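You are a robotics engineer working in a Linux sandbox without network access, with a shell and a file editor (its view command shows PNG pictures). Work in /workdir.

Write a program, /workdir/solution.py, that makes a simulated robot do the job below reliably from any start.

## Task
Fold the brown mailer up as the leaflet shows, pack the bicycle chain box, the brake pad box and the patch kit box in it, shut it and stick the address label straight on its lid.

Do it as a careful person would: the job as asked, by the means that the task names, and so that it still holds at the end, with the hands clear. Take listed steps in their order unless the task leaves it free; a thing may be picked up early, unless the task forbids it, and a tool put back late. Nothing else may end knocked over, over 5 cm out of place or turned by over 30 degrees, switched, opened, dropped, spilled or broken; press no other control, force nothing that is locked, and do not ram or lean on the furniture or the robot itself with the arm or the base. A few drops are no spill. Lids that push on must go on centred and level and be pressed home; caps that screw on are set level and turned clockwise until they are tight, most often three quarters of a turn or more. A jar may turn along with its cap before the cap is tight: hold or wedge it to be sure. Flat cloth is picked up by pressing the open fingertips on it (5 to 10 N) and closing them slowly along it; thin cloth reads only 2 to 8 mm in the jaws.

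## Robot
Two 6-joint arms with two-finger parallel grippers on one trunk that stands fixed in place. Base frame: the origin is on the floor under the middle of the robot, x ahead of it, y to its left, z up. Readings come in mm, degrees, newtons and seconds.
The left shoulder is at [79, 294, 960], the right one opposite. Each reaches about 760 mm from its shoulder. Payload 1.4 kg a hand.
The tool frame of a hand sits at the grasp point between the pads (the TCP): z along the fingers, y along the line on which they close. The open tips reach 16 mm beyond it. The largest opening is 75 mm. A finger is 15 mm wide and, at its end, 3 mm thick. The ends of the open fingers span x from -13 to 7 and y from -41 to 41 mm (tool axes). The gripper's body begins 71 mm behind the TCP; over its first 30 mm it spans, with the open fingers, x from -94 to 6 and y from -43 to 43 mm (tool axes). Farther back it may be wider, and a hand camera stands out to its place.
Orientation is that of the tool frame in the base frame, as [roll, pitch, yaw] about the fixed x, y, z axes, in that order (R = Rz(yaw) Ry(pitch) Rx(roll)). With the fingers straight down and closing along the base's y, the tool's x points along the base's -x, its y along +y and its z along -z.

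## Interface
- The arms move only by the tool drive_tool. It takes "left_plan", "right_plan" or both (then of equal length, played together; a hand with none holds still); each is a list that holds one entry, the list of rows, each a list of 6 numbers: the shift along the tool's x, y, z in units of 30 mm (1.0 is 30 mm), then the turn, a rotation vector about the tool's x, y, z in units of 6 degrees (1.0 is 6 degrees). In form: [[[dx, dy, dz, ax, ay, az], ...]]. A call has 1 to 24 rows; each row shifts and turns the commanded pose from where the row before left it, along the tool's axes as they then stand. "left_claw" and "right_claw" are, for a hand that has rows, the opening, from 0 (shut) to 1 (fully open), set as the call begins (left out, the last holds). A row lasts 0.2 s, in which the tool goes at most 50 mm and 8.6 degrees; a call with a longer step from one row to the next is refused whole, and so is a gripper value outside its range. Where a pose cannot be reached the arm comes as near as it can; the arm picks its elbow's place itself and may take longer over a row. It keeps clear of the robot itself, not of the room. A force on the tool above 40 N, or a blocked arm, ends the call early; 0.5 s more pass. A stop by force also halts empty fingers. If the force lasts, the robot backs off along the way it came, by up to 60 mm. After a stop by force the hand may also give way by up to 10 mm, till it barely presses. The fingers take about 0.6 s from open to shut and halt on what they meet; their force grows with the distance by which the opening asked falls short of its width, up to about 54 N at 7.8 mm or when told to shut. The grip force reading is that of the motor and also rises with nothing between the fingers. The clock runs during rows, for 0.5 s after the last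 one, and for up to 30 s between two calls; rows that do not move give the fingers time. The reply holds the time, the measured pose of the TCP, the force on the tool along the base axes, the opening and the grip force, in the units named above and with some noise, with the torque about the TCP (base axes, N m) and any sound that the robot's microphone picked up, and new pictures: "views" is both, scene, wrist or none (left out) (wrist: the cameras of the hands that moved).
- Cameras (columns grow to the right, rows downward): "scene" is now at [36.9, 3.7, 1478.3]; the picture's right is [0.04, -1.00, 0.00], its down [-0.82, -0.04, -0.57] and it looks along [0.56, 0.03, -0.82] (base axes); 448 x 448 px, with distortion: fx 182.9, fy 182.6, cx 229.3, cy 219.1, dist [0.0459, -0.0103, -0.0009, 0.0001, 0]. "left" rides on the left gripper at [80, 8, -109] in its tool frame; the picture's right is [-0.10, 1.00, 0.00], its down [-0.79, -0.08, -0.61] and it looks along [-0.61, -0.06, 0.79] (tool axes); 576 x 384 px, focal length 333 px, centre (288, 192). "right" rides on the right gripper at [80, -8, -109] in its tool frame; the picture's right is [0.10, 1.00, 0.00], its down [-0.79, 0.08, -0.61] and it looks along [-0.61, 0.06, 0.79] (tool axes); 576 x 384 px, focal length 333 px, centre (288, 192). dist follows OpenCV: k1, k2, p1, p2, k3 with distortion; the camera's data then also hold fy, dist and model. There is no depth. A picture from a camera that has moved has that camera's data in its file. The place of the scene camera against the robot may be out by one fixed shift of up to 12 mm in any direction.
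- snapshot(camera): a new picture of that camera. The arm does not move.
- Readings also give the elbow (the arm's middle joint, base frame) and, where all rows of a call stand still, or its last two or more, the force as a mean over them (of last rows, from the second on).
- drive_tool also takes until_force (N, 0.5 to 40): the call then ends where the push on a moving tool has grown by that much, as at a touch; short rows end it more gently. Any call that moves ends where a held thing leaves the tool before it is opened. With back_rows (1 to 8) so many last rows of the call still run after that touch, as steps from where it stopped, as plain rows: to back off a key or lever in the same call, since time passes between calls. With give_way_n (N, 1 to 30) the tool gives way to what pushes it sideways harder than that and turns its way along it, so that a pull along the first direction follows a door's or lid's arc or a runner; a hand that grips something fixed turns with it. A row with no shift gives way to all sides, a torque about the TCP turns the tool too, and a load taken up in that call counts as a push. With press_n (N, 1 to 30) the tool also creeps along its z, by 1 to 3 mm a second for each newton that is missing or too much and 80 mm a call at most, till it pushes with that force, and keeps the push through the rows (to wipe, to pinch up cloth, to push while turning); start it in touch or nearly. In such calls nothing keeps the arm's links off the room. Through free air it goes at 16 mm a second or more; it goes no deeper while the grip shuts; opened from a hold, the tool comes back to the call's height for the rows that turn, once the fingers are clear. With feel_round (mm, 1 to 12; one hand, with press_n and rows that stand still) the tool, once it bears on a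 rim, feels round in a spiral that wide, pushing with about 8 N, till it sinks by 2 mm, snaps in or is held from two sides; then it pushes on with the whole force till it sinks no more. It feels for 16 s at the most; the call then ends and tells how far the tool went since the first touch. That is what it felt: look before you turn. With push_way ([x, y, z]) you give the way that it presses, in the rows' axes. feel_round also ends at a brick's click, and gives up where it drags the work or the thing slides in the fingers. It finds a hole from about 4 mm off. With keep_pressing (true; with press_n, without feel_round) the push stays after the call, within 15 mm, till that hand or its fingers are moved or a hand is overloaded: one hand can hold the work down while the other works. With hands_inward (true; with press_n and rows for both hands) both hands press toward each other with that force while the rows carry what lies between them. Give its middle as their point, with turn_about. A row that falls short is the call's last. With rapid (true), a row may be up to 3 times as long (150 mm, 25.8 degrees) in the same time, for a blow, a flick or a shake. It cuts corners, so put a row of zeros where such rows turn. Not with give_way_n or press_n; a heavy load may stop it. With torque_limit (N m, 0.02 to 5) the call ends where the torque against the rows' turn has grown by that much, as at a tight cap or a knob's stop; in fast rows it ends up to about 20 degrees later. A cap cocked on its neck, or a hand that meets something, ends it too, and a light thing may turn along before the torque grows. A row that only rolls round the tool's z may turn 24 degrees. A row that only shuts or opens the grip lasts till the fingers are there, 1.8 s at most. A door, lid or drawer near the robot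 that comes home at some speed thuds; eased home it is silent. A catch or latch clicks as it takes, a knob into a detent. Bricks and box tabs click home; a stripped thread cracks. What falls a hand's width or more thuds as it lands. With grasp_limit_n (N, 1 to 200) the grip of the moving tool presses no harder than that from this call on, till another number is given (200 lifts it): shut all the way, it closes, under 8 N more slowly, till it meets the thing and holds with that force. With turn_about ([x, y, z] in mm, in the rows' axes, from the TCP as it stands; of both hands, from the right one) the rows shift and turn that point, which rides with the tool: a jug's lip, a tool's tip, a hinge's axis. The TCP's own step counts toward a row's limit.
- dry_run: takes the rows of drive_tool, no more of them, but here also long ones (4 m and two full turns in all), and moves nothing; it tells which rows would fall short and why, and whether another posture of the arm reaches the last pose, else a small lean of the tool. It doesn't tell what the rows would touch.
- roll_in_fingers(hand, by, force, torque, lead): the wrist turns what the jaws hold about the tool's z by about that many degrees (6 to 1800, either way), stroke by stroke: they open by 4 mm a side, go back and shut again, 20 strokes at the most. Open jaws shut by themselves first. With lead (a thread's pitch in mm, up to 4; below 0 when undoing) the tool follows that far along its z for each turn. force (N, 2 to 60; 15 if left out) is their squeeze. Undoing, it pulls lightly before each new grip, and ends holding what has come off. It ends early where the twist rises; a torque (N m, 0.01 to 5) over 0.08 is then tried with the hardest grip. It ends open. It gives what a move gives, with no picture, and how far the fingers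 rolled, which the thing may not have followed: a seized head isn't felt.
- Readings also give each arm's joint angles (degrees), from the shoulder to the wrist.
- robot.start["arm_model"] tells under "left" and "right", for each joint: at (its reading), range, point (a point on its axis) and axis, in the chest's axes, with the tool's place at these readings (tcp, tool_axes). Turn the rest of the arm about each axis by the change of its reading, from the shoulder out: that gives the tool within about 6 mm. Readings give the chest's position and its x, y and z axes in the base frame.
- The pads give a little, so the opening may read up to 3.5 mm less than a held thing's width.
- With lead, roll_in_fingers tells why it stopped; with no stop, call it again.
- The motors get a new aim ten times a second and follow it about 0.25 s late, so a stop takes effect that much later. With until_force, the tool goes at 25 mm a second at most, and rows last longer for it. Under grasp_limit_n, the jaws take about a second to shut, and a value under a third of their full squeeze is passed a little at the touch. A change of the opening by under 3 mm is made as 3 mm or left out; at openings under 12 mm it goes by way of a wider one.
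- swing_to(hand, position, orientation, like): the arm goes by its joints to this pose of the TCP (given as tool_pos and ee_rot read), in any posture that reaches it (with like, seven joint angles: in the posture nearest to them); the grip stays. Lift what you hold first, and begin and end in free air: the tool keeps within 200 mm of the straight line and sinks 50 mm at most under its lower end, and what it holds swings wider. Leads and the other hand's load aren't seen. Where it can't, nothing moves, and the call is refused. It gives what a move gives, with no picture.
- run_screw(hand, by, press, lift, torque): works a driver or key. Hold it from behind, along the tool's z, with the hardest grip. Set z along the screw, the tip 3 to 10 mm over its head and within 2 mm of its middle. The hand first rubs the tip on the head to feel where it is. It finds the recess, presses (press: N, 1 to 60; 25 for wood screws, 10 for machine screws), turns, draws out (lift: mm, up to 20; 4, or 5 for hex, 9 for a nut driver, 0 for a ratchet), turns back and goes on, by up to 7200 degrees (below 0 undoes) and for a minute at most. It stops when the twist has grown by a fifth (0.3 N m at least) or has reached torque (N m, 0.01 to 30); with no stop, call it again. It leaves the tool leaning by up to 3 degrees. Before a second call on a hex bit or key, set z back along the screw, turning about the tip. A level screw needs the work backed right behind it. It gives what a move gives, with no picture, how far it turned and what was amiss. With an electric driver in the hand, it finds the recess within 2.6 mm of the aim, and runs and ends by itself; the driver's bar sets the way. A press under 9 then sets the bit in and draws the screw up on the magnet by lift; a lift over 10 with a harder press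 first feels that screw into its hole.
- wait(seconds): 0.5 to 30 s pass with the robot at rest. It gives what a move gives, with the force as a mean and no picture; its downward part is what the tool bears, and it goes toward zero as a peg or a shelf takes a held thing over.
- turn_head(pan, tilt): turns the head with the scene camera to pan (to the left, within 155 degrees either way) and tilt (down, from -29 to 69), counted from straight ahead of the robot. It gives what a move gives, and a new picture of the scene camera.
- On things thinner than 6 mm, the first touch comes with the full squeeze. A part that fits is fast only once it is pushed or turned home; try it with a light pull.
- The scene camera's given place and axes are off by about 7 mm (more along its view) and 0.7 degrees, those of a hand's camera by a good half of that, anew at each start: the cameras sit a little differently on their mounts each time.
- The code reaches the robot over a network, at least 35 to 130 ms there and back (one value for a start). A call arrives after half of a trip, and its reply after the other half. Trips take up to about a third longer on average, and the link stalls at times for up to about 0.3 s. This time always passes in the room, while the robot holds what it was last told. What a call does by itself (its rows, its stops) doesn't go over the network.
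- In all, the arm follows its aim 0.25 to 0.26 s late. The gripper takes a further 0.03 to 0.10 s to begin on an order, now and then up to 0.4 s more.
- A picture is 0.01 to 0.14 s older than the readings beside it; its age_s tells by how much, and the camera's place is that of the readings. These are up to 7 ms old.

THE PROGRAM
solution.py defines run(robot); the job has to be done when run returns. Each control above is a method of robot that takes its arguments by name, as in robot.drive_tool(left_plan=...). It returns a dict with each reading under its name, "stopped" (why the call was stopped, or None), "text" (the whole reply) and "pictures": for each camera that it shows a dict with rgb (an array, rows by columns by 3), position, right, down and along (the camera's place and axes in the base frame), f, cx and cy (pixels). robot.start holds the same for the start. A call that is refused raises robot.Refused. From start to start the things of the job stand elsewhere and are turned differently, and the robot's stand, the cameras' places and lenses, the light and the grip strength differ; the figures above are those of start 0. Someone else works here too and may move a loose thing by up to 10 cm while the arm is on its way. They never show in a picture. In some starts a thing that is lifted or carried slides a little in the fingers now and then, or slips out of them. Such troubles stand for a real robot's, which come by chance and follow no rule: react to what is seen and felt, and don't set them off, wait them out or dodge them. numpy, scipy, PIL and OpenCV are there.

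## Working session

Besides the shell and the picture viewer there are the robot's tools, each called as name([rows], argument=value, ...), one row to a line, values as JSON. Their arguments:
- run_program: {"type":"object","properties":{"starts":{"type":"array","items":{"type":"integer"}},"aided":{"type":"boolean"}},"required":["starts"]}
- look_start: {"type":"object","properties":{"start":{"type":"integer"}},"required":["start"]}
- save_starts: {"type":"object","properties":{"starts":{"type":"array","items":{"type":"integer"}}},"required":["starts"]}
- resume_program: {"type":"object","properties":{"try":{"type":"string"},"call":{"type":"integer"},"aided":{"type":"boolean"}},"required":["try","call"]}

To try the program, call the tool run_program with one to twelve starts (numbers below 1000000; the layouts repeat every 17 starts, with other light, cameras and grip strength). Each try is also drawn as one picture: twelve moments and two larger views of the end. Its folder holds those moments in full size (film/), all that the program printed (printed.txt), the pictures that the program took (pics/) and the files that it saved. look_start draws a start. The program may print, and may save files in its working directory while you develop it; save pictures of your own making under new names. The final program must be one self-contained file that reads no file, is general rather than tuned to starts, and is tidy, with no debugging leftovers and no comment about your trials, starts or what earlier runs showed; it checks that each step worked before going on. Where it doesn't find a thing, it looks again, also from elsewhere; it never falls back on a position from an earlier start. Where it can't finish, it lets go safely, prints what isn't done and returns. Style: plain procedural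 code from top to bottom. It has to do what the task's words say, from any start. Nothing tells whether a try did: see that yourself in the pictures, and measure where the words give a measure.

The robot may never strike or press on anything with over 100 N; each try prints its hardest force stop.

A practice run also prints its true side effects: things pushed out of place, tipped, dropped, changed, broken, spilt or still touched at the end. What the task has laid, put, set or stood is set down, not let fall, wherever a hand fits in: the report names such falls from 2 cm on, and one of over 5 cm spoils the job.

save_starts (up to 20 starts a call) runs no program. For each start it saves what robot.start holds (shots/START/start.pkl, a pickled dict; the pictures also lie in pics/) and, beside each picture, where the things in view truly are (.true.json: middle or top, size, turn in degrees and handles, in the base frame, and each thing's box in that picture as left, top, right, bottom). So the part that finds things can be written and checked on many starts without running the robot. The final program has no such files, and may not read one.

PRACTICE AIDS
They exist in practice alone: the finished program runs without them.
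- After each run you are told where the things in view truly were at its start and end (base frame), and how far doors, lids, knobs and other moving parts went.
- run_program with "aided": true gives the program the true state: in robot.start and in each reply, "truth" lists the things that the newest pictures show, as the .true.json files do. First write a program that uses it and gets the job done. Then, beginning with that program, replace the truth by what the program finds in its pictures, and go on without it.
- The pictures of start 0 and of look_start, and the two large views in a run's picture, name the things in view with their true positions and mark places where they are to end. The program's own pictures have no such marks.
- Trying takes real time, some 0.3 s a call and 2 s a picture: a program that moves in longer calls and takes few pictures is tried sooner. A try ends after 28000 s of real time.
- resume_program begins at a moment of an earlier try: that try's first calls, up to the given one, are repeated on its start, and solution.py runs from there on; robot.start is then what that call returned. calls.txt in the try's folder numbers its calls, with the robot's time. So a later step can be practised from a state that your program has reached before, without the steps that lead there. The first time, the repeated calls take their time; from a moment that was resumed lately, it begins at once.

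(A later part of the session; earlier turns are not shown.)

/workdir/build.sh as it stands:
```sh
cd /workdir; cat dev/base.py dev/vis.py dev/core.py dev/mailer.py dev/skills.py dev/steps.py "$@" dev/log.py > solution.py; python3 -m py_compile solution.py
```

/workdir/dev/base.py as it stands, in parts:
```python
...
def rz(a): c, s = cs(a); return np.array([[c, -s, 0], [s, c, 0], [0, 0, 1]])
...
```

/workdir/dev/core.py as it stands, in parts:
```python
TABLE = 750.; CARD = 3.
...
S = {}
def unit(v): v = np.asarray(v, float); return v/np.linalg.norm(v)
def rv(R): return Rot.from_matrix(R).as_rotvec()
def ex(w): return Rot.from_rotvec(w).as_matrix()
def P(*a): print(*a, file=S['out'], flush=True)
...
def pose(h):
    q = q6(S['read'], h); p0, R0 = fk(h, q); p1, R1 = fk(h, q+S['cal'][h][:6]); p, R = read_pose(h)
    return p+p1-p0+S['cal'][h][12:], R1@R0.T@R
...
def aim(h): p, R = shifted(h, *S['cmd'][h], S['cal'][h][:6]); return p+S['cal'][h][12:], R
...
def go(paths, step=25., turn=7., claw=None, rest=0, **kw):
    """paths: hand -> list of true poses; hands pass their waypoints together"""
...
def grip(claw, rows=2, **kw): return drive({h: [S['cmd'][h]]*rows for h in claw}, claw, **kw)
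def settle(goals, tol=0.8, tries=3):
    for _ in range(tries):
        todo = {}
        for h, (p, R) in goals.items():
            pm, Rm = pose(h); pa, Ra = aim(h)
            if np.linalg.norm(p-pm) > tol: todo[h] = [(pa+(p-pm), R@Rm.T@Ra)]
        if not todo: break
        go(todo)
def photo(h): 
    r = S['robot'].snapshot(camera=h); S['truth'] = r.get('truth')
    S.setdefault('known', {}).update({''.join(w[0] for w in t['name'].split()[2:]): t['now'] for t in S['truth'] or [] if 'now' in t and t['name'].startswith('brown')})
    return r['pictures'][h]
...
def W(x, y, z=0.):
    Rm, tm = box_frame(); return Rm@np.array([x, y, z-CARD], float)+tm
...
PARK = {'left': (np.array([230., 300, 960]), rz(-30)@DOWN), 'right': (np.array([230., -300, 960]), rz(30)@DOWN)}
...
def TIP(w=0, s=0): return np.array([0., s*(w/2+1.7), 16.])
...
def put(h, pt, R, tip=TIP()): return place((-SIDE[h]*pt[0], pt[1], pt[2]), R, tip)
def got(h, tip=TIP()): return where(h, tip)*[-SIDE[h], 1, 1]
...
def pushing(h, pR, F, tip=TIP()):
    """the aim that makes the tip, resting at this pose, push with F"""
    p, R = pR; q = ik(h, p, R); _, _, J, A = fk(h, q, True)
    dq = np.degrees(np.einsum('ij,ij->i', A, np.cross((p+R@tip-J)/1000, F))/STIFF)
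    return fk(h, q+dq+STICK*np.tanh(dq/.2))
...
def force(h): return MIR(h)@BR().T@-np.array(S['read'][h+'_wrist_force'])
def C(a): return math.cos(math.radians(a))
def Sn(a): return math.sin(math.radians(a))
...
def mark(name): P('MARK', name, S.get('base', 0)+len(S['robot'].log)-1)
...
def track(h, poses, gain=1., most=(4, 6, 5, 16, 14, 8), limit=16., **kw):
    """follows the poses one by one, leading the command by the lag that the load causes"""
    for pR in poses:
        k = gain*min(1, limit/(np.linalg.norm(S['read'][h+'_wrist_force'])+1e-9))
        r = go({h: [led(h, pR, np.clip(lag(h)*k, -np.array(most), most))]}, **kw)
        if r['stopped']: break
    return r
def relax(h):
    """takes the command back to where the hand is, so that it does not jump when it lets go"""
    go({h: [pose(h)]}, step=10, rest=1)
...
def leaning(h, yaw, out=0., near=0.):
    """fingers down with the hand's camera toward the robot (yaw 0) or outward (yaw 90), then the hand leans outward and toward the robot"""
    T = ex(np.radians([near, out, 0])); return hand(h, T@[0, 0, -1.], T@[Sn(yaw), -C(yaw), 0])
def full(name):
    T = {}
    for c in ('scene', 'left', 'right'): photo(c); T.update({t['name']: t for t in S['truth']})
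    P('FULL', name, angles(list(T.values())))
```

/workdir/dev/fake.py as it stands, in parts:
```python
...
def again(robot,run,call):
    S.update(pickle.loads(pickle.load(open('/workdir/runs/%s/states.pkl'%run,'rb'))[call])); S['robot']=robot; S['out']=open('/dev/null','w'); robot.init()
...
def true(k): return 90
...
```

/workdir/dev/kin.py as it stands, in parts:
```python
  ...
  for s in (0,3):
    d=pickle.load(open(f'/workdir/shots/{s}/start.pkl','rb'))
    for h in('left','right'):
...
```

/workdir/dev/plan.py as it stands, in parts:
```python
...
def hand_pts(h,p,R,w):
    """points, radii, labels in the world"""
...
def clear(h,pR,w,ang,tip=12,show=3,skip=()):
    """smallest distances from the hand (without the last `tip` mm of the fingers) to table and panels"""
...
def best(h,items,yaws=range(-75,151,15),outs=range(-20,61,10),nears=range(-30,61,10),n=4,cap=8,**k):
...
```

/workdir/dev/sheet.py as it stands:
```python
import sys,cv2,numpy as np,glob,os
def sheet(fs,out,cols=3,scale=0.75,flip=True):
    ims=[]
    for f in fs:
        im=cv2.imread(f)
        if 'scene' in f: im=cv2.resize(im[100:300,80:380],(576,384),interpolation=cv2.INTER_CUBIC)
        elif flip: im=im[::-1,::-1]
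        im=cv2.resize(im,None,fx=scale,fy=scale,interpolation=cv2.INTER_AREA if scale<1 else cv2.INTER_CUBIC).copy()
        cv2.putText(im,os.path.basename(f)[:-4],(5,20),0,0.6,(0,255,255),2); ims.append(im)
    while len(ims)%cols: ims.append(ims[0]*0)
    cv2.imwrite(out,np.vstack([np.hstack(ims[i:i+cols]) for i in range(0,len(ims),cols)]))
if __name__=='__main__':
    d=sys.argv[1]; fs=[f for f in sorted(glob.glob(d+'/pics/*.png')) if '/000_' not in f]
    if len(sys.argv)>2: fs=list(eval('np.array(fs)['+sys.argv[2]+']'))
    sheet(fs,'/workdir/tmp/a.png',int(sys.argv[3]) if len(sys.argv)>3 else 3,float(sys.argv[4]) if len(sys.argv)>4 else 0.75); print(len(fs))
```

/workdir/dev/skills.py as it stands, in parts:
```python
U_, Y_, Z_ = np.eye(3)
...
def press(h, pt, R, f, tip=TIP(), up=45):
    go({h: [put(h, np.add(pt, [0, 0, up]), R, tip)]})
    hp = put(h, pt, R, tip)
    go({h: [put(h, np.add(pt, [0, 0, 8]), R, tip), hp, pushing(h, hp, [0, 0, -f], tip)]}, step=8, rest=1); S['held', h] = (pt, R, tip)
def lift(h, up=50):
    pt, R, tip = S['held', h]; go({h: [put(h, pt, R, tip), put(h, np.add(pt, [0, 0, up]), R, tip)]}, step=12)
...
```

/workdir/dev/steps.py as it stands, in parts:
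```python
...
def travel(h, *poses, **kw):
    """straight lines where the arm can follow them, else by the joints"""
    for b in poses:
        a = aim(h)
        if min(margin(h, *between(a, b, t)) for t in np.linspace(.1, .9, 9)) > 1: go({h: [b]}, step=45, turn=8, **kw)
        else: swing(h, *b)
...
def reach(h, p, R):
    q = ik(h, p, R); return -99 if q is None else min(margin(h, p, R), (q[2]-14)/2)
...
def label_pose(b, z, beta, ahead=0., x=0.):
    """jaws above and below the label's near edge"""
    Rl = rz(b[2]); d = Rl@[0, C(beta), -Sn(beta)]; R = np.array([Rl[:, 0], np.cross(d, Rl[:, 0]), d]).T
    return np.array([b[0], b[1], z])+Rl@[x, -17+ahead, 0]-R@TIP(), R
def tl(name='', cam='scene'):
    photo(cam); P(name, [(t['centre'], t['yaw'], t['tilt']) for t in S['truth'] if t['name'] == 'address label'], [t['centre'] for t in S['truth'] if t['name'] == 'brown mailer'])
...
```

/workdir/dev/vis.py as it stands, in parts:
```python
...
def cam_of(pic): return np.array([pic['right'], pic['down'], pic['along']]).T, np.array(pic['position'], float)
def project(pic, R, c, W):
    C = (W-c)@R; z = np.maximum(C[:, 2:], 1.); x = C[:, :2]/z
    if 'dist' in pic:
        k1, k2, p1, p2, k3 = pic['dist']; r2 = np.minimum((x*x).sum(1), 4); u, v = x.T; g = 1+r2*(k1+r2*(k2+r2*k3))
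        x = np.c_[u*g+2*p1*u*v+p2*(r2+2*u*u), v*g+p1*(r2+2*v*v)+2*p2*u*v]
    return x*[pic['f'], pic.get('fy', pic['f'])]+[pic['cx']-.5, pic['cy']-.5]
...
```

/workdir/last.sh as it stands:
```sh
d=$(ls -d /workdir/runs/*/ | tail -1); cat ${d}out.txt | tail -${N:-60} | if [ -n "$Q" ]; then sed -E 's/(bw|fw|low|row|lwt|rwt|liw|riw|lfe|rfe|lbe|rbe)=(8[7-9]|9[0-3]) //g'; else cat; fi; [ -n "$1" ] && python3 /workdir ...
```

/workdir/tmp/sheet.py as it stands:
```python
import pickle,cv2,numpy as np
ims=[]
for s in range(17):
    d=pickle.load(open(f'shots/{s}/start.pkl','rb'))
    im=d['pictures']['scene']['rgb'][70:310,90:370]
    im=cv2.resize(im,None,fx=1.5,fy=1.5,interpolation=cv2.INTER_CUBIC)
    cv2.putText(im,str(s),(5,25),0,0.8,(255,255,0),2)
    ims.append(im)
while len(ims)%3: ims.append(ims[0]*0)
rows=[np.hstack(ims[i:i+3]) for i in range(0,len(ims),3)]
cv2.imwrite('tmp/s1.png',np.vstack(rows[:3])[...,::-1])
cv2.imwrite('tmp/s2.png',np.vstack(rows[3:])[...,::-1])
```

resume_program(try="074_start12", call=40, aided=true)

```text
start 12: the program ran to its end; ended at 105 s after 28 calls; force stops 0; side effects: post label is still touched; picture: runs/076_start12/film.png
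truly, at the start (base frame, mm): brown mailer middle [404.0, 88.0, 751.0], turned -74.0 degrees; bicycle chain box middle [394.0, 456.0, 760.0], turned -21.0 degrees; brown mailer inside top [408.0, 89.0, 753.0], turned -74.0 degrees; brake pad box middle [646.0, 288.0, 759.0], turned -110.0 degrees; patch kit box middle [405.0, -228.0, 760.0], turned 27.0 degrees; address label middle [615.0, -127.0, 826.0], turned -114.0 degrees; brown mailer left wall top middle [363.0, 229.0, 751.0], turned to -0.0 degrees (shut 90.0, open 0.0); brown mailer left inner wall middle [355.0, 258.0, 751.0], turned to -0.0 degrees (shut 90.0, open 0.0); brown mailer left outer wall middle [372.0, 199.0, 751.0], turned to -0.0 degrees (shut 90.0, open 0.0); brown mailer left front ear middle [302.0, 169.0, 751.0], turned to -0.0 degrees (shut 90.0, open 0.0); brown mailer right front ear middle [361.0, -35.0, 751.0], turned to -0.0 degrees (shut 90.0, open 0.0); brown mailer left back ear middle [447.0, 211.0, 751.0], turned to 0.0 degrees (shut 90.0, open 0.0); brown mailer front wall middle [331.0, 67.0, 751.0], turned to 0.0 degrees (shut 90.0, open 0.0); brown mailer right outer wall middle [436.0, -24.0, 751.0], turned to -0.0 degrees (shut 90.0, open 0.0); brown mailer right wall top middle [445.0, -53.0, 751.0], turned to -0.0 degrees (shut 90.0, open 0.0); brown mailer right inner wall middle [453.0, -82.0, 751.0], turned to -0.0 degrees (shut 90.0, open 0.0)
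truly, at the end (base frame, mm): brown mailer middle [404.0, 88.0, 751.0], turned -74.0 degrees; bicycle chain box middle [394.0, 456.0, 760.0], turned -21.0 degrees; brown mailer inside top [408.0, 89.0, 753.0], turned -74.0 degrees; patch kit box middle [405.0, -228.0, 760.0], turned 27.0 degrees; address label middle [420.0, 1.0, 864.0], turned -88.0 degrees; brown mailer right front ear middle [361.0, -35.0, 751.0], turned to -0.0 degrees (shut 90.0, open 0.0); brown mailer right outer wall middle [436.0, -24.0, 751.0], turned to -0.0 degrees (shut 90.0, open 0.0); brown mailer back wall middle [478.0, 109.0, 751.0], turned to -0.0 degrees (shut 90.0, open 0.0); brown mailer right wall top middle [445.0, -53.0, 751.0], turned to -0.0 degrees (shut 90.0, open 0.0); brown mailer right inner wall middle [453.0, -82.0, 751.0], turned to -0.0 degrees (shut 90.0, open 0.0); brown mailer left outer wall middle [372.0, 199.0, 751.0], turned to -0.0 degrees (shut 90.0, open 0.0); brown mailer left back ear middle [447.0, 211.0, 751.0], turned to 0.0 degrees (shut 90.0, open 0.0); brown mailer front wall middle [331.0, 67.0, 751.0], turned to 0.0 degrees (shut 90.0, open 0.0); brown mailer left wall top middle [363.0, 229.0, 751.0], turned to -0.0 degrees (shut 90.0, open 0.0); brown mailer right back ear middle [505.0, 7.0, 751.0], turned to 0.0 degrees (shut 90.0, open 0.0); brown mailer left front ear middle [302.0, 169.0, 751.0], turned to -0.0 degrees (shut 90.0, open 0.0)
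truly, parts that move: brown mailer left wall top turns from 90 (shut) to 0 (open) degrees: -0 at the start, -0 to -0 on the way, -0 at the end; brown mailer left inner wall turns from 90 (shut) to 0 (open) degrees: -0 at the start, -0 to -0 on the way, -0 at the end; brown mailer left outer wall turns from 90 (shut) to 0 (open) degrees: -0 at the start, -0 to -0 on the way, -0 at the end; brown mailer left front ear turns from 90 (shut) to 0 (open) degrees: -0 at the start, -0 to -0 on the way, -0 at the end; brown mailer right front ear turns from 90 (shut) to 0 (open) degrees: -0 at the start, -0 to -0 on the way, -0 at the end; brown mailer left back ear turns from 90 (shut) to 0 (open) degrees: 0 at the start, 0 to 0 on the way, 0 at the end; brown mailer front wall turns from 90 (shut) to 0 (open) degrees: 0 at the start, 0 to 0 on the way, 0 at the end; brown mailer right outer wall turns from 90 (shut) to 0 (open) degrees: -0 at the start, -0 to -0 on the way, -0 at the end
```

```bash
cd /workdir && Q=1 N=70 sh last.sh '1:12' 4 0.55 | cut -c1-120
```

```text
peel (-0.65, -0.76, 0.1) 4 [-0.2 -2.1  1.2] [-4.2 -2.7 -0. ]
peel (-1, 0, 0.1) 4 [-6.   0.2  1.4] [-4.7 -2.5  0.4]
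peel (-1, 0, 1) 4 [-3.9  0.8  2.8] [-3.6 -2.3  1.7]
peel (-0.65, -0.76, 1) 4 [-1.1 -2.2  3.1] [-3.4 -2.6  1.7]
peel (1, 0, 1) 4 [ 2.2 -0.9  3.7] [1.1 0.  1.2]
peel (1, 1, 0.2) 4 [3.6 2.4 2.5] [2.  0.8 0.4]
peel (-0.65, -0.76, 0.1) 6 [-2.5 -2.7 -0.9] [-4.7 -3.4  0.1]
peel (-1, 0, 0.1) 6 [-7.1 -0.   0.3] [-5.3 -3.   1. ]
peel (-1, 0, 1) 6 [-4.4 -0.7  3.5] [-3.9 -2.6  2.9]
peel (-0.65, -0.76, 1) 6 [-2.8 -4.1  5.3] [-3.8 -3.1  2.7]
peel (1, 0, 1) 6 [3.  0.  5.4] [ 2. -0.  2.]
peel (1, 1, 0.2) 6 [5.6 3.5 1.9] [3.2 0.8 0.6]
peel (-0.65, -0.76, 0.1) 8 [-5.  -4.1  0.1] [-5.1 -3.9  0.4]
peel (-1, 0, 0.1) 8 [-10.3   0.7   1. ] [-6.5 -3.9  1. ]
peel (-1, 0, 1) 8 [-6.6 -0.7  5.1] [-5.  -3.4  3.3]
peel (-0.65, -0.76, 1) 8 [-2.7 -4.7  6.5] [-4.7 -4.4  3.3]
peel (1, 0, 1) 8 [ 4.5 -1.5  6.4] [ 2.  -0.8  2.7]
peel (1, 1, 0.2) 8 [8.3 4.8 1.6] [3.3 0.5 0.8]
peel (-0.65, -0.76, 0.1) 10 [-6.2 -6.3  1.7] [-6.4 -5.3  0.6]
peel (-1, 0, 0.1) 10 [ 1.4 -0.1  1.3] [-71.8 -19.5  17.9]
 [([620.0, -48.0, 839.0], -102.0, 24)] [[404.0, 88.0, 751.0]]
[[662.0, -147.0, 787.0]]
up [-71.8 -29.5  43.8] [([616.0, -51.0, 860.0], -112.0, 31)] [[404.0, 88.0, 751.0]]
MARK held 64
side [([420.0, 1.0, 864.0], -88.0, 31)] [[404.0, 88.0, 751.0]]
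e "solution.py", line 721, in main
    R=leaning('left',*o); travel('left',(np.array([430+pt[1],pt[0],750+pt[2]]),R)); grip({'left':75}); tl('side','left')
                          ~~~~~~^^^^^^^^^^^^^^^^^^^^^^^^^^^^^^^^^^^^^^^^^^^^^^^^^^
  File "solution.py", line 603, in travel
    else: swing(h, *b)
          ~~~~~^^^^^^^
  File "solution.py", line 156, in swing
    r = note(S['robot'].swing_to(hand=h, position=pc.tolist(), orientation=eul(Rc)))
             ~~~~~~~~~~~~~~~~~~~^^^^^^^^^^^^^^^^^^^^^^^^^^^^^^^^^^^^^^^^^^^^^^^^^^^
  File "solution.py", line 734, in g
    s.state(); r = f(**k); s.log.append((n, k, r)); return r
                   ~^^^^^
    return self._answer()
           ~~~~~~~~~~~~^^
Refused: it found no way there; nothing moved

3
```

View /workdir/tmp/a.png

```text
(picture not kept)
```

```bash
cd /workdir; cat > dev/e43.py <<'E'
def main(robot):
    again(robot,'073_start12',40); b=np.array([615,-127,-114.])+S['gauge']; h='right'; Rl=rz(b[2]); R=label_pose(b,826,25)[1]
    tipw=lambda: pose(h)[0]+pose(h)[1]@TIP()
    t0=tipw(); R0=pose(h)[1]
    def rep(n):
        photo(h); t=[t for t in S['truth'] if t['name']=='address label'][0]; f=[t for t in S['truth'] if 'feeder' in t['name']][0]
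        P(n,Rl.T@-np.array(S['read'][h+'_wrist_force']),(Rl.T@-np.array(S['read'][h+'_ft_torque'])*100).round(),Rl.T@(tipw()-t0),Rl.T@np.degrees(rv(pose(h)[1]@R0.T)),t['centre'],t['yaw'],t['tilt'],f['centre'],f['yaw'])
        return abs(np.hypot(*(np.array(t['centre'])-f['centre'])[:2])-52.5)>4 or t['tilt']>f['tilt']+4 or abs(t['yaw']-f['yaw'])>2
    for w in ((0,8,0),(0,-8,0),(0,16,0),(0,-16,0),(0,0,6),(0,0,-6),(0,0,0)):
        R1=ex(Rl@np.radians(w))@R
        go({h:[pushing(h,(t0-R1@TIP(),R1),[0,0,3])]},step=5,turn=4,rest=2)
        if rep(w): return
    for f in (9,12,15):
      for d in ((-1,0,-.2),(1,0,-.2),(-1,0,.7),(1,0,.7)):
        r=go({h:[pushing(h,(tipw()-R@TIP(),R),f*Rl@unit(d))]},step=8,turn=4,rest=2)
        if rep((d,f)): return
E
sh build.sh dev/e43.py
```

```text
(no output)
```

resume_program(try="073_start12", call=40, aided=true)

```text
start 12: the program ran to its end; ended at 50 s after 6 calls; force stops 0; side effects: post label is still touched; picture: runs/077_start12/film.png
truly, at the start (base frame, mm): brown mailer middle [404.0, 88.0, 751.0], turned -74.0 degrees; bicycle chain box middle [394.0, 456.0, 760.0], turned -21.0 degrees; brown mailer inside top [408.0, 89.0, 753.0], turned -74.0 degrees; brake pad box middle [646.0, 288.0, 759.0], turned -110.0 degrees; patch kit box middle [405.0, -228.0, 760.0], turned 27.0 degrees; address label middle [615.0, -127.0, 826.0], turned -114.0 degrees; brown mailer left wall top middle [363.0, 229.0, 751.0], turned to -0.0 degrees (shut 90.0, open 0.0); brown mailer left inner wall middle [355.0, 258.0, 751.0], turned to -0.0 degrees (shut 90.0, open 0.0); brown mailer left outer wall middle [372.0, 199.0, 751.0], turned to -0.0 degrees (shut 90.0, open 0.0); brown mailer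 left front ear middle [302.0, 169.0, 751.0], turned to -0.0 degrees (shut 90.0, open 0.0); brown mailer right front ear middle [361.0, -35.0, 751.0], turned to -0.0 degrees (shut 90.0, open 0.0); brown mailer left back ear middle [447.0, 211.0, 751.0], turned to 0.0 degrees (shut 90.0, open 0.0); brown mailer front wall middle [331.0, 67.0, 751.0], turned to 0.0 degrees (shut 90.0, open 0.0); brown mailer right outer wall middle [436.0, -24.0, 751.0], turned to -0.0 degrees (shut 90.0, open 0.0); brown mailer right wall top middle [445.0, -53.0, 751.0], turned to -0.0 degrees (shut 90.0, open 0.0); brown mailer right inner wall middle [453.0, -82.0, 751.0], turned to -0.0 degrees (shut 90.0, open 0.0)
truly, at the end (base frame, mm): brown mailer middle [404.0, 88.0, 751.0], turned -74.0 degrees; bicycle chain box middle [394.0, 456.0, 760.0], turned -21.0 degrees; brown mailer inside top [408.0, 89.0, 753.0], turned -74.0 degrees; brake pad box middle [646.0, 288.0, 759.0], turned -110.0 degrees; patch kit box middle [405.0, -228.0, 760.0], turned 27.0 degrees; address label middle [621.0, -127.0, 849.0], turned -117.0 degrees; label feeder middle [660.0, -146.0, 787.0], turned -115.0 degrees; brown mailer right inner wall middle [453.0, -82.0, 751.0], turned to -0.0 degrees (shut 90.0, open 0.0); brown mailer right lid wing middle [577.0, 37.0, 751.0], turned to 0.0 degrees (shut 90.0, open 0.0); brown mailer right back ear middle [505.0, 7.0, 751.0], turned to 0.0 degrees (shut 90.0, open 0.0); brown mailer right wall top middle [445.0, -53.0, 751.0], turned to -0.0 degrees (shut 90.0, open 0.0); brown mailer right outer wall middle [436.0, -24.0, 751.0], turned to -0.0 degrees (shut 90.0, open 0.0); brown mailer left inner wall middle [355.0, 258.0, 751.0], turned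 to -0.0 degrees (shut 90.0, open 0.0); brown mailer left front ear middle [302.0, 169.0, 751.0], turned to -0.0 degrees (shut 90.0, open 0.0); brown mailer left wall top middle [363.0, 229.0, 751.0], turned to -0.0 degrees (shut 90.0, open 0.0); brown mailer lid middle [549.0, 130.0, 751.0], turned to -0.0 degrees (shut 90.0, open 0.0)
truly, parts that move: brown mailer left wall top turns from 90 (shut) to 0 (open) degrees: -0 at the start, -0 to -0 on the way, -0 at the end; brown mailer left inner wall turns from 90 (shut) to 0 (open) degrees: -0 at the start, -0 to -0 on the way, -0 at the end; brown mailer left outer wall turns from 90 (shut) to 0 (open) degrees: -0 at the start, -0 to -0 on the way, -0 at the end; brown mailer left front ear turns from 90 (shut) to 0 (open) degrees: -0 at the start, -0 to -0 on the way, -0 at the end; brown mailer right front ear turns from 90 (shut) to 0 (open) degrees: -0 at the start, -0 to -0 on the way, -0 at the end; brown mailer left back ear turns from 90 (shut) to 0 (open) degrees: 0 at the start, 0 to 0 on the way, 0 at the end; brown mailer front wall turns from 90 (shut) to 0 (open) degrees: 0 at the start, 0 to 0 on the way, 0 at the end; brown mailer right outer wall turns from 90 (shut) to 0 (open) degrees: -0 at the start, -0 to -0 on the way, -0 at the end
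```

```bash
cd /workdir && Q=1 N=70 sh last.sh | sed 's/\.0,/,/g; s/  */ /g' | cut -c1-170
```

```text
(0, 8, 0) [ 5.1 -2.2 2.8] [-1. 83. 26.] [2. 0.2 2.7] [0.1 3.5 1.5] [614, -129, 831.0] -114.0 1 [663, -150, 789.0] -114.0
(0, -8, 0) [-1.8 4. 2.2] [ 11. -84. -17.] [-4.3 -2.8 2.7] [ 0.1 -3.3 -0.8] [614, -122, 831.0] -115.0 2 [661, -145, 789.0] -115.0
(0, 16, 0) [ 0.4 -0.4 1.4] [ 4. 4. -3.] [-5.5 5.8 22.2] [ 2.4 17.3 0.2] [621, -127, 849.0] -117.0 21 [660, -146, 787.0] -115.0
```

```bash
cd /workdir; cat >> dev/steps.py <<'E'
def tip_at(h): p, R = pose(h); return p+R@TIP()
def peel():
    """rocks the label from side to side until it comes off"""
    h = 'right'; t0 = tip_at(h); R = pose(h)[1]; axis = unit(np.cross(Z_, R[:, 0]))
    for a in (10, -10, 14, -14, 18, -18, 22, -22):
        R1 = ex(axis*np.radians(a))@R; go({h: [pushing(h, (t0-R1@TIP(), R1), 3*Z_)]}, step=5, turn=4, rest=2, claw={h: 0}, grasp_limit_n=200)
        short = np.degrees(rv(R1@pose(h)[1].T)@axis); P('rock', a, round(short, 1), tip_at(h)-t0)
        if short*np.sign(a) < 2: break
    go({h: [(t0-R@TIP()+25*Z_, R), (t0-R@TIP()+60*Z_, R)]}, step=10)
def lay_pose(a, beta, L=46., back=0.):
    c = W(20, 1.5); return label_pose((c[0], c[1], S['box'][2]), TABLE+56+L*Sn(a), beta, 47-L*C(a)-back)
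def lay():
    h = 'right'; p, R = lay_pose(31, 25); travel(h, (p+55*Z_, R)); go({h: [(p+10*Z_, R)]}); settle({h: (p+10*Z_, R)}); tl('over', h); e = aim(h)[0]-pose(h)[0]
    for a, beta in ((31, 25), (24, 24), (16, 23), (9, 22), (5, 22)):
        p, R = lay_pose(a, beta); go({h: [(p+e*[1, 1, .6], R)]}, step=4, rest=1); tl('lay %d %s %s' % (a, got(h), force(h)), h)
E
cat > tmp/p1.py <<'E'
exec(open('/workdir/dev/plan.py').read()); exec(open('/workdir/dev/steps.py').read())
A=dict(fw=90,bw=90,l=90,tf=90,lfe=90,rfe=90,lbe=90,rbe=90,llw=90,rlw=90,low=90,row=90,lwt=90,rwt=90,liw=90,riw=90)
B=[np.array([418.,80,-91]),np.array([430.,50,-90])]
for pt in ((-10,18,57),(-20,14,57)):
  print(pt); best('left',[(pt,A)],other=lambda:(lay_pose(5,22),8),boxes=B,yaws=range(-75,151,25))
S['box']=B[0]; print(clear('right',lay_pose(5,22),0,A), reach('right',*lay_pose(5,22)),reach('right',*lay_pose(5,22,back=40)))
pts,rad,lab=hand_pts('right',*lay_pose(5,22),0); z=pts[:,2]-rad-750; print(z.min(),lab[z.argmin()])
E
python3 tmp/p1.py
```

```text
(-10, 18, 57)
   ((75, 0, 0), (np.float64(11.2), 'l/f-'), 18, 23)
   ((0, 0, 0), (np.float64(11.2), 'l/f-'), 16, 23)
   ((50, 20, -10), (np.float64(8.0), 'l/f+'), 17, 24)
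   ((75, 10, 0), (np.float64(9.7), 'l/f+'), 25, 23)
(-20, 14, 57)
   ((100, 10, -10), (np.float64(9.1), 'l/f+'), 15, 20)
   ((0, 0, 0), (np.float64(11.2), 'l/f-'), 16, 19)
   ((0, 10, 0), (np.float64(10.2), 'l/f+'), 23, 19)
   ((0, 20, 0), (np.float64(8.1), 'l/f+'), 28, 19)
l/f+ 0 tf/f+ 2 fw/f+ 2 28.903184737062702 25.73440491301332
49.35957270646145 body
```

```bash
cd /workdir && cat > dev/e44.py <<'E'
def main(robot):
    again(robot,'069_start12',752); peel(); tl('free','right'); mark('free')
    t=[t for t in S['truth'] if t['name']=='address label']
    if t and t[0]['centre'][2]<850: return
    lay(); mark('laid')
    R=leaning('left',0,12,0); travel('left',put('left',(60,0,130),R)); grip({'left':0}); tl('left sees','left'); press('left',(-5,16,56),R,12); tl('pressed','left'); mark('pressed')
    h='right'; relax(h); grip({h:8},3); tl('open %s'%force(h),h)
    for back in (8,16,26,40,55):
        track(h,[lay_pose(8,22,back=back)],step=4,rest=1,limit=6); tl('back %s %s'%(got(h),force(h)),h)
    p,R=aim(h); travel(h,(p+60*Z_,R),PARK[h]); tl('away','left'); lift('left'); tl('lifted','left'); P([t for t in S['truth'] if t['name']=='address label']); mark('away')
E
python3 dev/fake.py dev/e44.py; sh build.sh dev/e44.py
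```

```text
gap travel -14 upper/m5
calls 24
```

resume_program(try="069_start12", call=752, aided=true)

```text
start 12: the program ran to its end; ended at 937 s after 47 calls; force stops 0; side effects: none; picture: runs/078_start12/film.png
truly, at the start (base frame, mm): brown mailer middle [404.0, 88.0, 751.0], turned -74.0 degrees; bicycle chain box middle [394.0, 456.0, 760.0], turned -21.0 degrees; brown mailer inside top [408.0, 89.0, 753.0], turned -74.0 degrees; brake pad box middle [646.0, 288.0, 759.0], turned -110.0 degrees; patch kit box middle [405.0, -228.0, 760.0], turned 27.0 degrees; address label middle [615.0, -127.0, 826.0], turned -114.0 degrees; brown mailer left wall top middle [363.0, 229.0, 751.0], turned to -0.0 degrees (shut 90.0, open 0.0); brown mailer left inner wall middle [355.0, 258.0, 751.0], turned to -0.0 degrees (shut 90.0, open 0.0); brown mailer left outer wall middle [372.0, 199.0, 751.0], turned to -0.0 degrees (shut 90.0, open 0.0); brown mailer left front ear middle [302.0, 169.0, 751.0], turned to -0.0 degrees (shut 90.0, open 0.0); brown mailer right front ear middle [361.0, -35.0, 751.0], turned to -0.0 degrees (shut 90.0, open 0.0); brown mailer left back ear middle [447.0, 211.0, 751.0], turned to 0.0 degrees (shut 90.0, open 0.0); brown mailer front wall middle [331.0, 67.0, 751.0], turned to 0.0 degrees (shut 90.0, open 0.0); brown mailer right outer wall middle [436.0, -24.0, 751.0], turned to -0.0 degrees (shut 90.0, open 0.0); brown mailer right wall top middle [445.0, -53.0, 751.0], turned to -0.0 degrees (shut 90.0, open 0.0); brown mailer right inner wall middle [453.0, -82.0, 751.0], turned to -0.0 degrees (shut 90.0, open 0.0)
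truly, at the end (base frame, mm): brake pad box middle [646.0, 288.0, 759.0], turned -110.0 degrees; patch kit box middle [405.0, -228.0, 760.0], turned 27.0 degrees; address label middle [415.0, 59.0, 806.0], turned -94.0 degrees; brown mailer lid middle [410.0, 83.0, 804.0], turned to 91.5 degrees (shut 90.0, open 0.0); brown mailer back wall middle [458.0, 82.0, 779.0], turned to 91.3 degrees (shut 90.0, open 0.0); brown mailer left wall top middle [411.0, 168.0, 806.0], turned to 94.0 degrees (shut 90.0, open 0.0); brown mailer right wall top middle [408.0, -3.0, 806.0], turned to 90.2 degrees (shut 90.0, open 0.0); brown mailer front wall middle [360.0, 84.0, 779.0], turned to 89.1 degrees (shut 90.0, open 0.0); brown mailer left lid wing middle [412.0, 159.0, 784.0], turned to 92.2 degrees (shut 90.0, open 0.0); brown mailer right lid wing middle [409.0, 7.0, 784.0], turned to 92.9 degrees (shut 90.0, open 0.0); brown mailer left inner wall middle [411.0, 164.0, 779.0], turned to 85.2 degrees (shut 90.0, open 0.0); brown mailer right inner wall middle [408.0, 1.0, 780.0], turned to 89.0 degrees (shut 90.0, open 0.0); brown mailer left outer wall middle [411.0, 171.0, 779.0], turned to 89.5 degrees (shut 90.0, open 0.0); brown mailer right outer wall middle [408.0, -6.0, 779.0], turned to 89.5 degrees (shut 90.0, open 0.0); label feeder middle [659.0, -148.0, 787.0], turned -114.0 degrees; mailer leaflet middle [833.0, 176.0, 883.0], turned -96.0 degrees
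truly, parts that move: brown mailer left wall top turns from 90 (shut) to 0 (open) degrees: -0 at the start, -0 to 94 on the way, 94 at the end; brown mailer left inner wall turns from 90 (shut) to 0 (open) degrees: -0 at the start, -0 to 85.2 on the way, 85.2 at the end; brown mailer left outer wall turns from 90 (shut) to 0 (open) degrees: -0 at the start, -0 to 89.5 on the way, 89.5 at the end; brown mailer left front ear turns from 90 (shut) to 0 (open) degrees: -0 at the start, -0 to -0 on the way, -0 at the end; brown mailer right front ear turns from 90 (shut) to 0 (open) degrees: -0 at the start, -0 to 89.4 on the way, 89.4 at the end; brown mailer left back ear turns from 90 (shut) to 0 (open) degrees: 0 at the start, 0 to 0 on the way, 0 at the end; brown mailer front wall turns from 90 (shut) to 0 (open) degrees: 0 at the start, 0 to 89.3 on the way, 89.1 at the end; brown mailer right outer wall turns from 90 (shut) to 0 (open) degrees: -0 at the start, -0 to 89.5 on the way, 89.5 at the end
```

```bash
cd /workdir && Q=1 N=70 sh last.sh '1:19' 6 0.4 | sed 's/\.0,/,/g; s/  */ /g' | cut -c1-170
```

```text
rock 10 4.0 [1. 0. 1.6]
rock -10 -3.3 [-0.7 0.8 1.4]
rock 14 4.9 [1.4 0.2 1.4]
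rock -14 -6.6 [2.9 8.8 6.2]
rock 18 0.7 [ 2.6 0.6 12.2]
free [([613, -132, 883.0], -117, 1)] []
MARK free 759
over [([418, 56, 838.0], -94, 5)] []
lay 31 [20.1 -8.3 82.7] [-0.5 0.1 -0.8] [([418, 58, 833.0], -94, 5)] []
lay 24 [18.6 -8.6 78.9] [-0.1 -0.3 -0.7] [([419, 58, 828.0], -94, 5)] []
lay 16 [ 17.4 -11. 73.3] [-0.3 -0.4 0.6] [([417, 59, 823.0], -94, 6)] []
lay 9 [ 18. -11.9 66.4] [0.6 0.2 0.2] [([416, 59, 816.0], -94, 7)] [[410, 83, 751.0]]
lay 5 [ 17.7 -12.6 63.9] [0.9 0.5 0.5] [([416, 59, 813.0], -94, 7)] [[410, 83, 751.0]]
MARK laid 775
left sees [([416, 59, 812.0], -94, 7)] [[410, 83, 751.0]]
pressed [([415, 59, 811.0], -94, 3)] [[410, 83, 751.0]]
MARK pressed 781
open [ 0. -0.3 0.5] [([415, 59, 811.0], -94, 2)] [[410, 83, 751.0]]
back [ 18.8 -21.6 62.6] [ 0.8 -1.6 0.5] [([415, 59, 808.0], -94, 2)] [[410, 83, 751.0]]
back [ 19.8 -29.9 61.9] [ 1.6 0. -2.2] [([415, 59, 808.0], -94, 2)] [[410, 83, 751.0]]
back [ 20.1 -39.7 62.3] [ 1.1 -1.4 0.7] [([415, 59, 808.0], -94, 2)] [[410, 83, 751.0]]
back [ 21. -51.4 64.8] [ 0.8 -2.2 -1.6] [([415, 59, 808.0], -94, 2)] [[410, 83, 751.0]]
SHORT ["ould meet the robot's body; short by 4.0 mm and 0.0 degrees)"]
back [ 20.5 -62.5 61.6] [-0.3 0.2 -0.8] [([415, 59, 808.0], -94, 2)] [[410, 83, 751.0]]
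away [([415, 59, 807.0], -94, 2)] [[410, 83, 751.0]]
lifted [([415, 59, 806.0], -94, 3)] [[410, 83, 751.0]]
[{'name': 'address label', 'centre': [415, 59, 806.0], 'size': [85, 60, 0.0], 'yaw': -94, 'tilt': 3, 'foot_top_z': [804, 808.0]}]
MARK away 799
17
```

View /workdir/tmp/a.png

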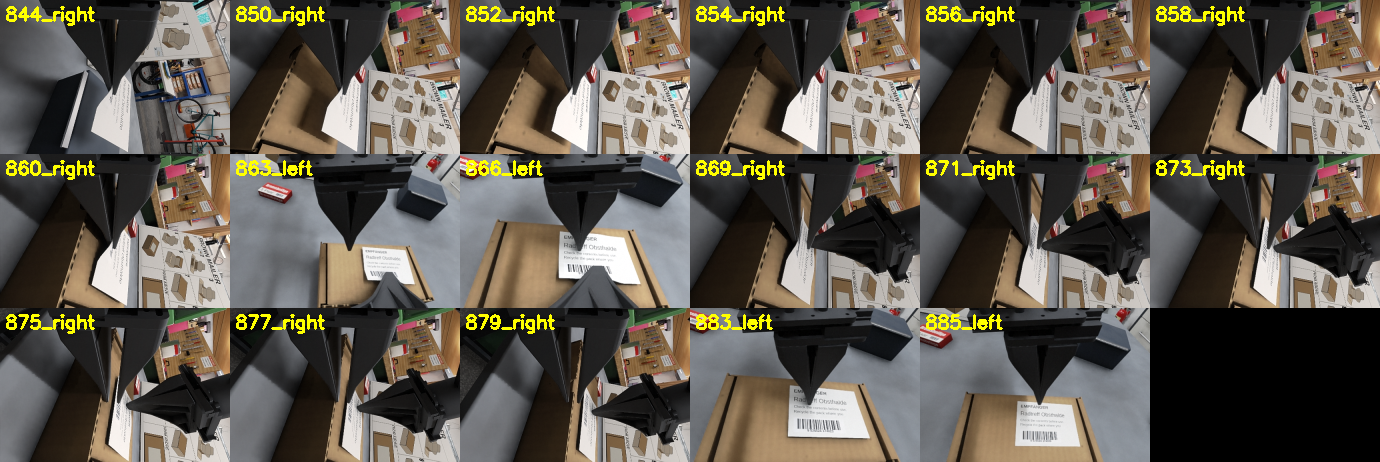

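```bash
cd /workdir
cat > tmp/lay.py <<'E'
exec(open('/workdir/dev/plan.py').read())
import json,glob
ims=[]
for s in range(17):
    st=pickle.load(open(f'shots/{s}/start.pkl','rb')); pic=st['pictures']['scene']; R,c=cam_of(pic)
    X,Y=np.meshgrid(np.arange(950,100,-3.5),np.arange(750,-650,-3.5),indexing='ij'); Wp=np.c_[X.ravel(),Y.ravel(),np.full(X.size,750.)]
    uv=project(pic,R,c,Wp).reshape(*X.shape,2).astype(np.float32); im=cv2.remap(pic['rgb'],uv[...,0],uv[...,1],cv2.INTER_LINEAR)[...,::-1].copy()
    for x in (250,350): cv2.line(im,(0,int((950-x)/3.5)),(12,int((950-x)/3.5)),(0,255,255),1)
    for y in (500,0,-300): cv2.line(im,(int((750-y)/3.5),232),(int((750-y)/3.5),243),(0,255,255),1)
    cv2.putText(im,str(s),(3,18),0,.6,(0,255,255),2); ims.append(im)
    T={}
    for f in glob.glob(f'shots/{s}/pics/*.true.json'):
        J=json.load(open(f)); J=J if isinstance(J,list) else J.get('things',J)
        T.update({t['name']:t for t in J})
    g=lambda n:'%4d %4d %4d'%(*T[n]['centre'][:2],T[n]['yaw']) if n in T else ' '*14
    print('%2d'%s,*[g(n) for n in ('brown mailer','bicycle chain box','brake pad box','patch kit box','address label','mailer leaflet')],sep=' |')
ims=ims[:16]
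cv2.imwrite('tmp/a.png',np.vstack([np.hstack(ims[i:i+4]) for i in range(0,16,4)]))
E
python3 tmp/lay.py
```

```text
 0 | 489   -9  -64 | 526  278  155 | 481  412  -81 | 412 -264   -2 | 525 -269 -106 |              
 1 | 370   -9  -98 | 367  281 -141 | 512  241 -166 | 328 -309  170 | 419 -367  -91 |              
 2 | 465  -18  -94 | 426  272  103 |               | 453 -437    0 | 599 -314  -80 |              
 3 | 450  140 -102 | 445  431  139 | 559  384 -171 | 432 -236   15 | 669 -158  -82 |              
 4 | 482   -6 -100 | 457  357 -156 | 651  264  140 | 435 -379   -4 | 579 -228 -112 |              
 5 | 442  130  -99 | 641  286  112 | 359  370  -67 | 485 -286  -64 | 558 -169  -76 |              
 6 | 541  146  138 | 530  422 -112 | 626  315 -103 | 444 -169 -140 | 648 -226  -87 |              
 7 | 444  -48  -53 | 360  280  -56 | 469  208  -97 | 326 -269 -115 | 441 -313  -92 |              
 8 | 466  161 -124 | 405  350  107 | 566  394  160 | 435 -244   12 | 553 -142  -93 |              
 9 | 490  159 -114 | 536  423   92 | 377  361 -174 | 438 -170 -178 | 536 -156 -124 |              
10 | 461   36 -112 | 598  227  -74 | 435  343  155 | 403 -285   75 | 525 -355  -92 |              
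11 | 390   61  -80 | 605  243  168 | 434  372  129 | 333 -180   99 | 600 -177  -57 |              
12 | 404   88  -74 | 394  456  -21 | 646  288 -110 | 405 -228   27 | 615 -127 -114 |              
13 | 439  161 -124 | 384  372  -35 | 538  500   80 | 389 -115   11 | 532 -206  -56 |              
14 | 391    9  -75 | 347  275  164 | 479  351   74 | 298 -409  -71 | 509 -216  -91 |              
15 | 424   14  -76 | 395  282 -135 | 511  257 -126 | 389 -343  155 | 590 -299  -68 |              
16 | 437   65  -80 | 420  349    0 | 551  368  -85 | 367 -165  -62 | 537 -157 -111 |              
```

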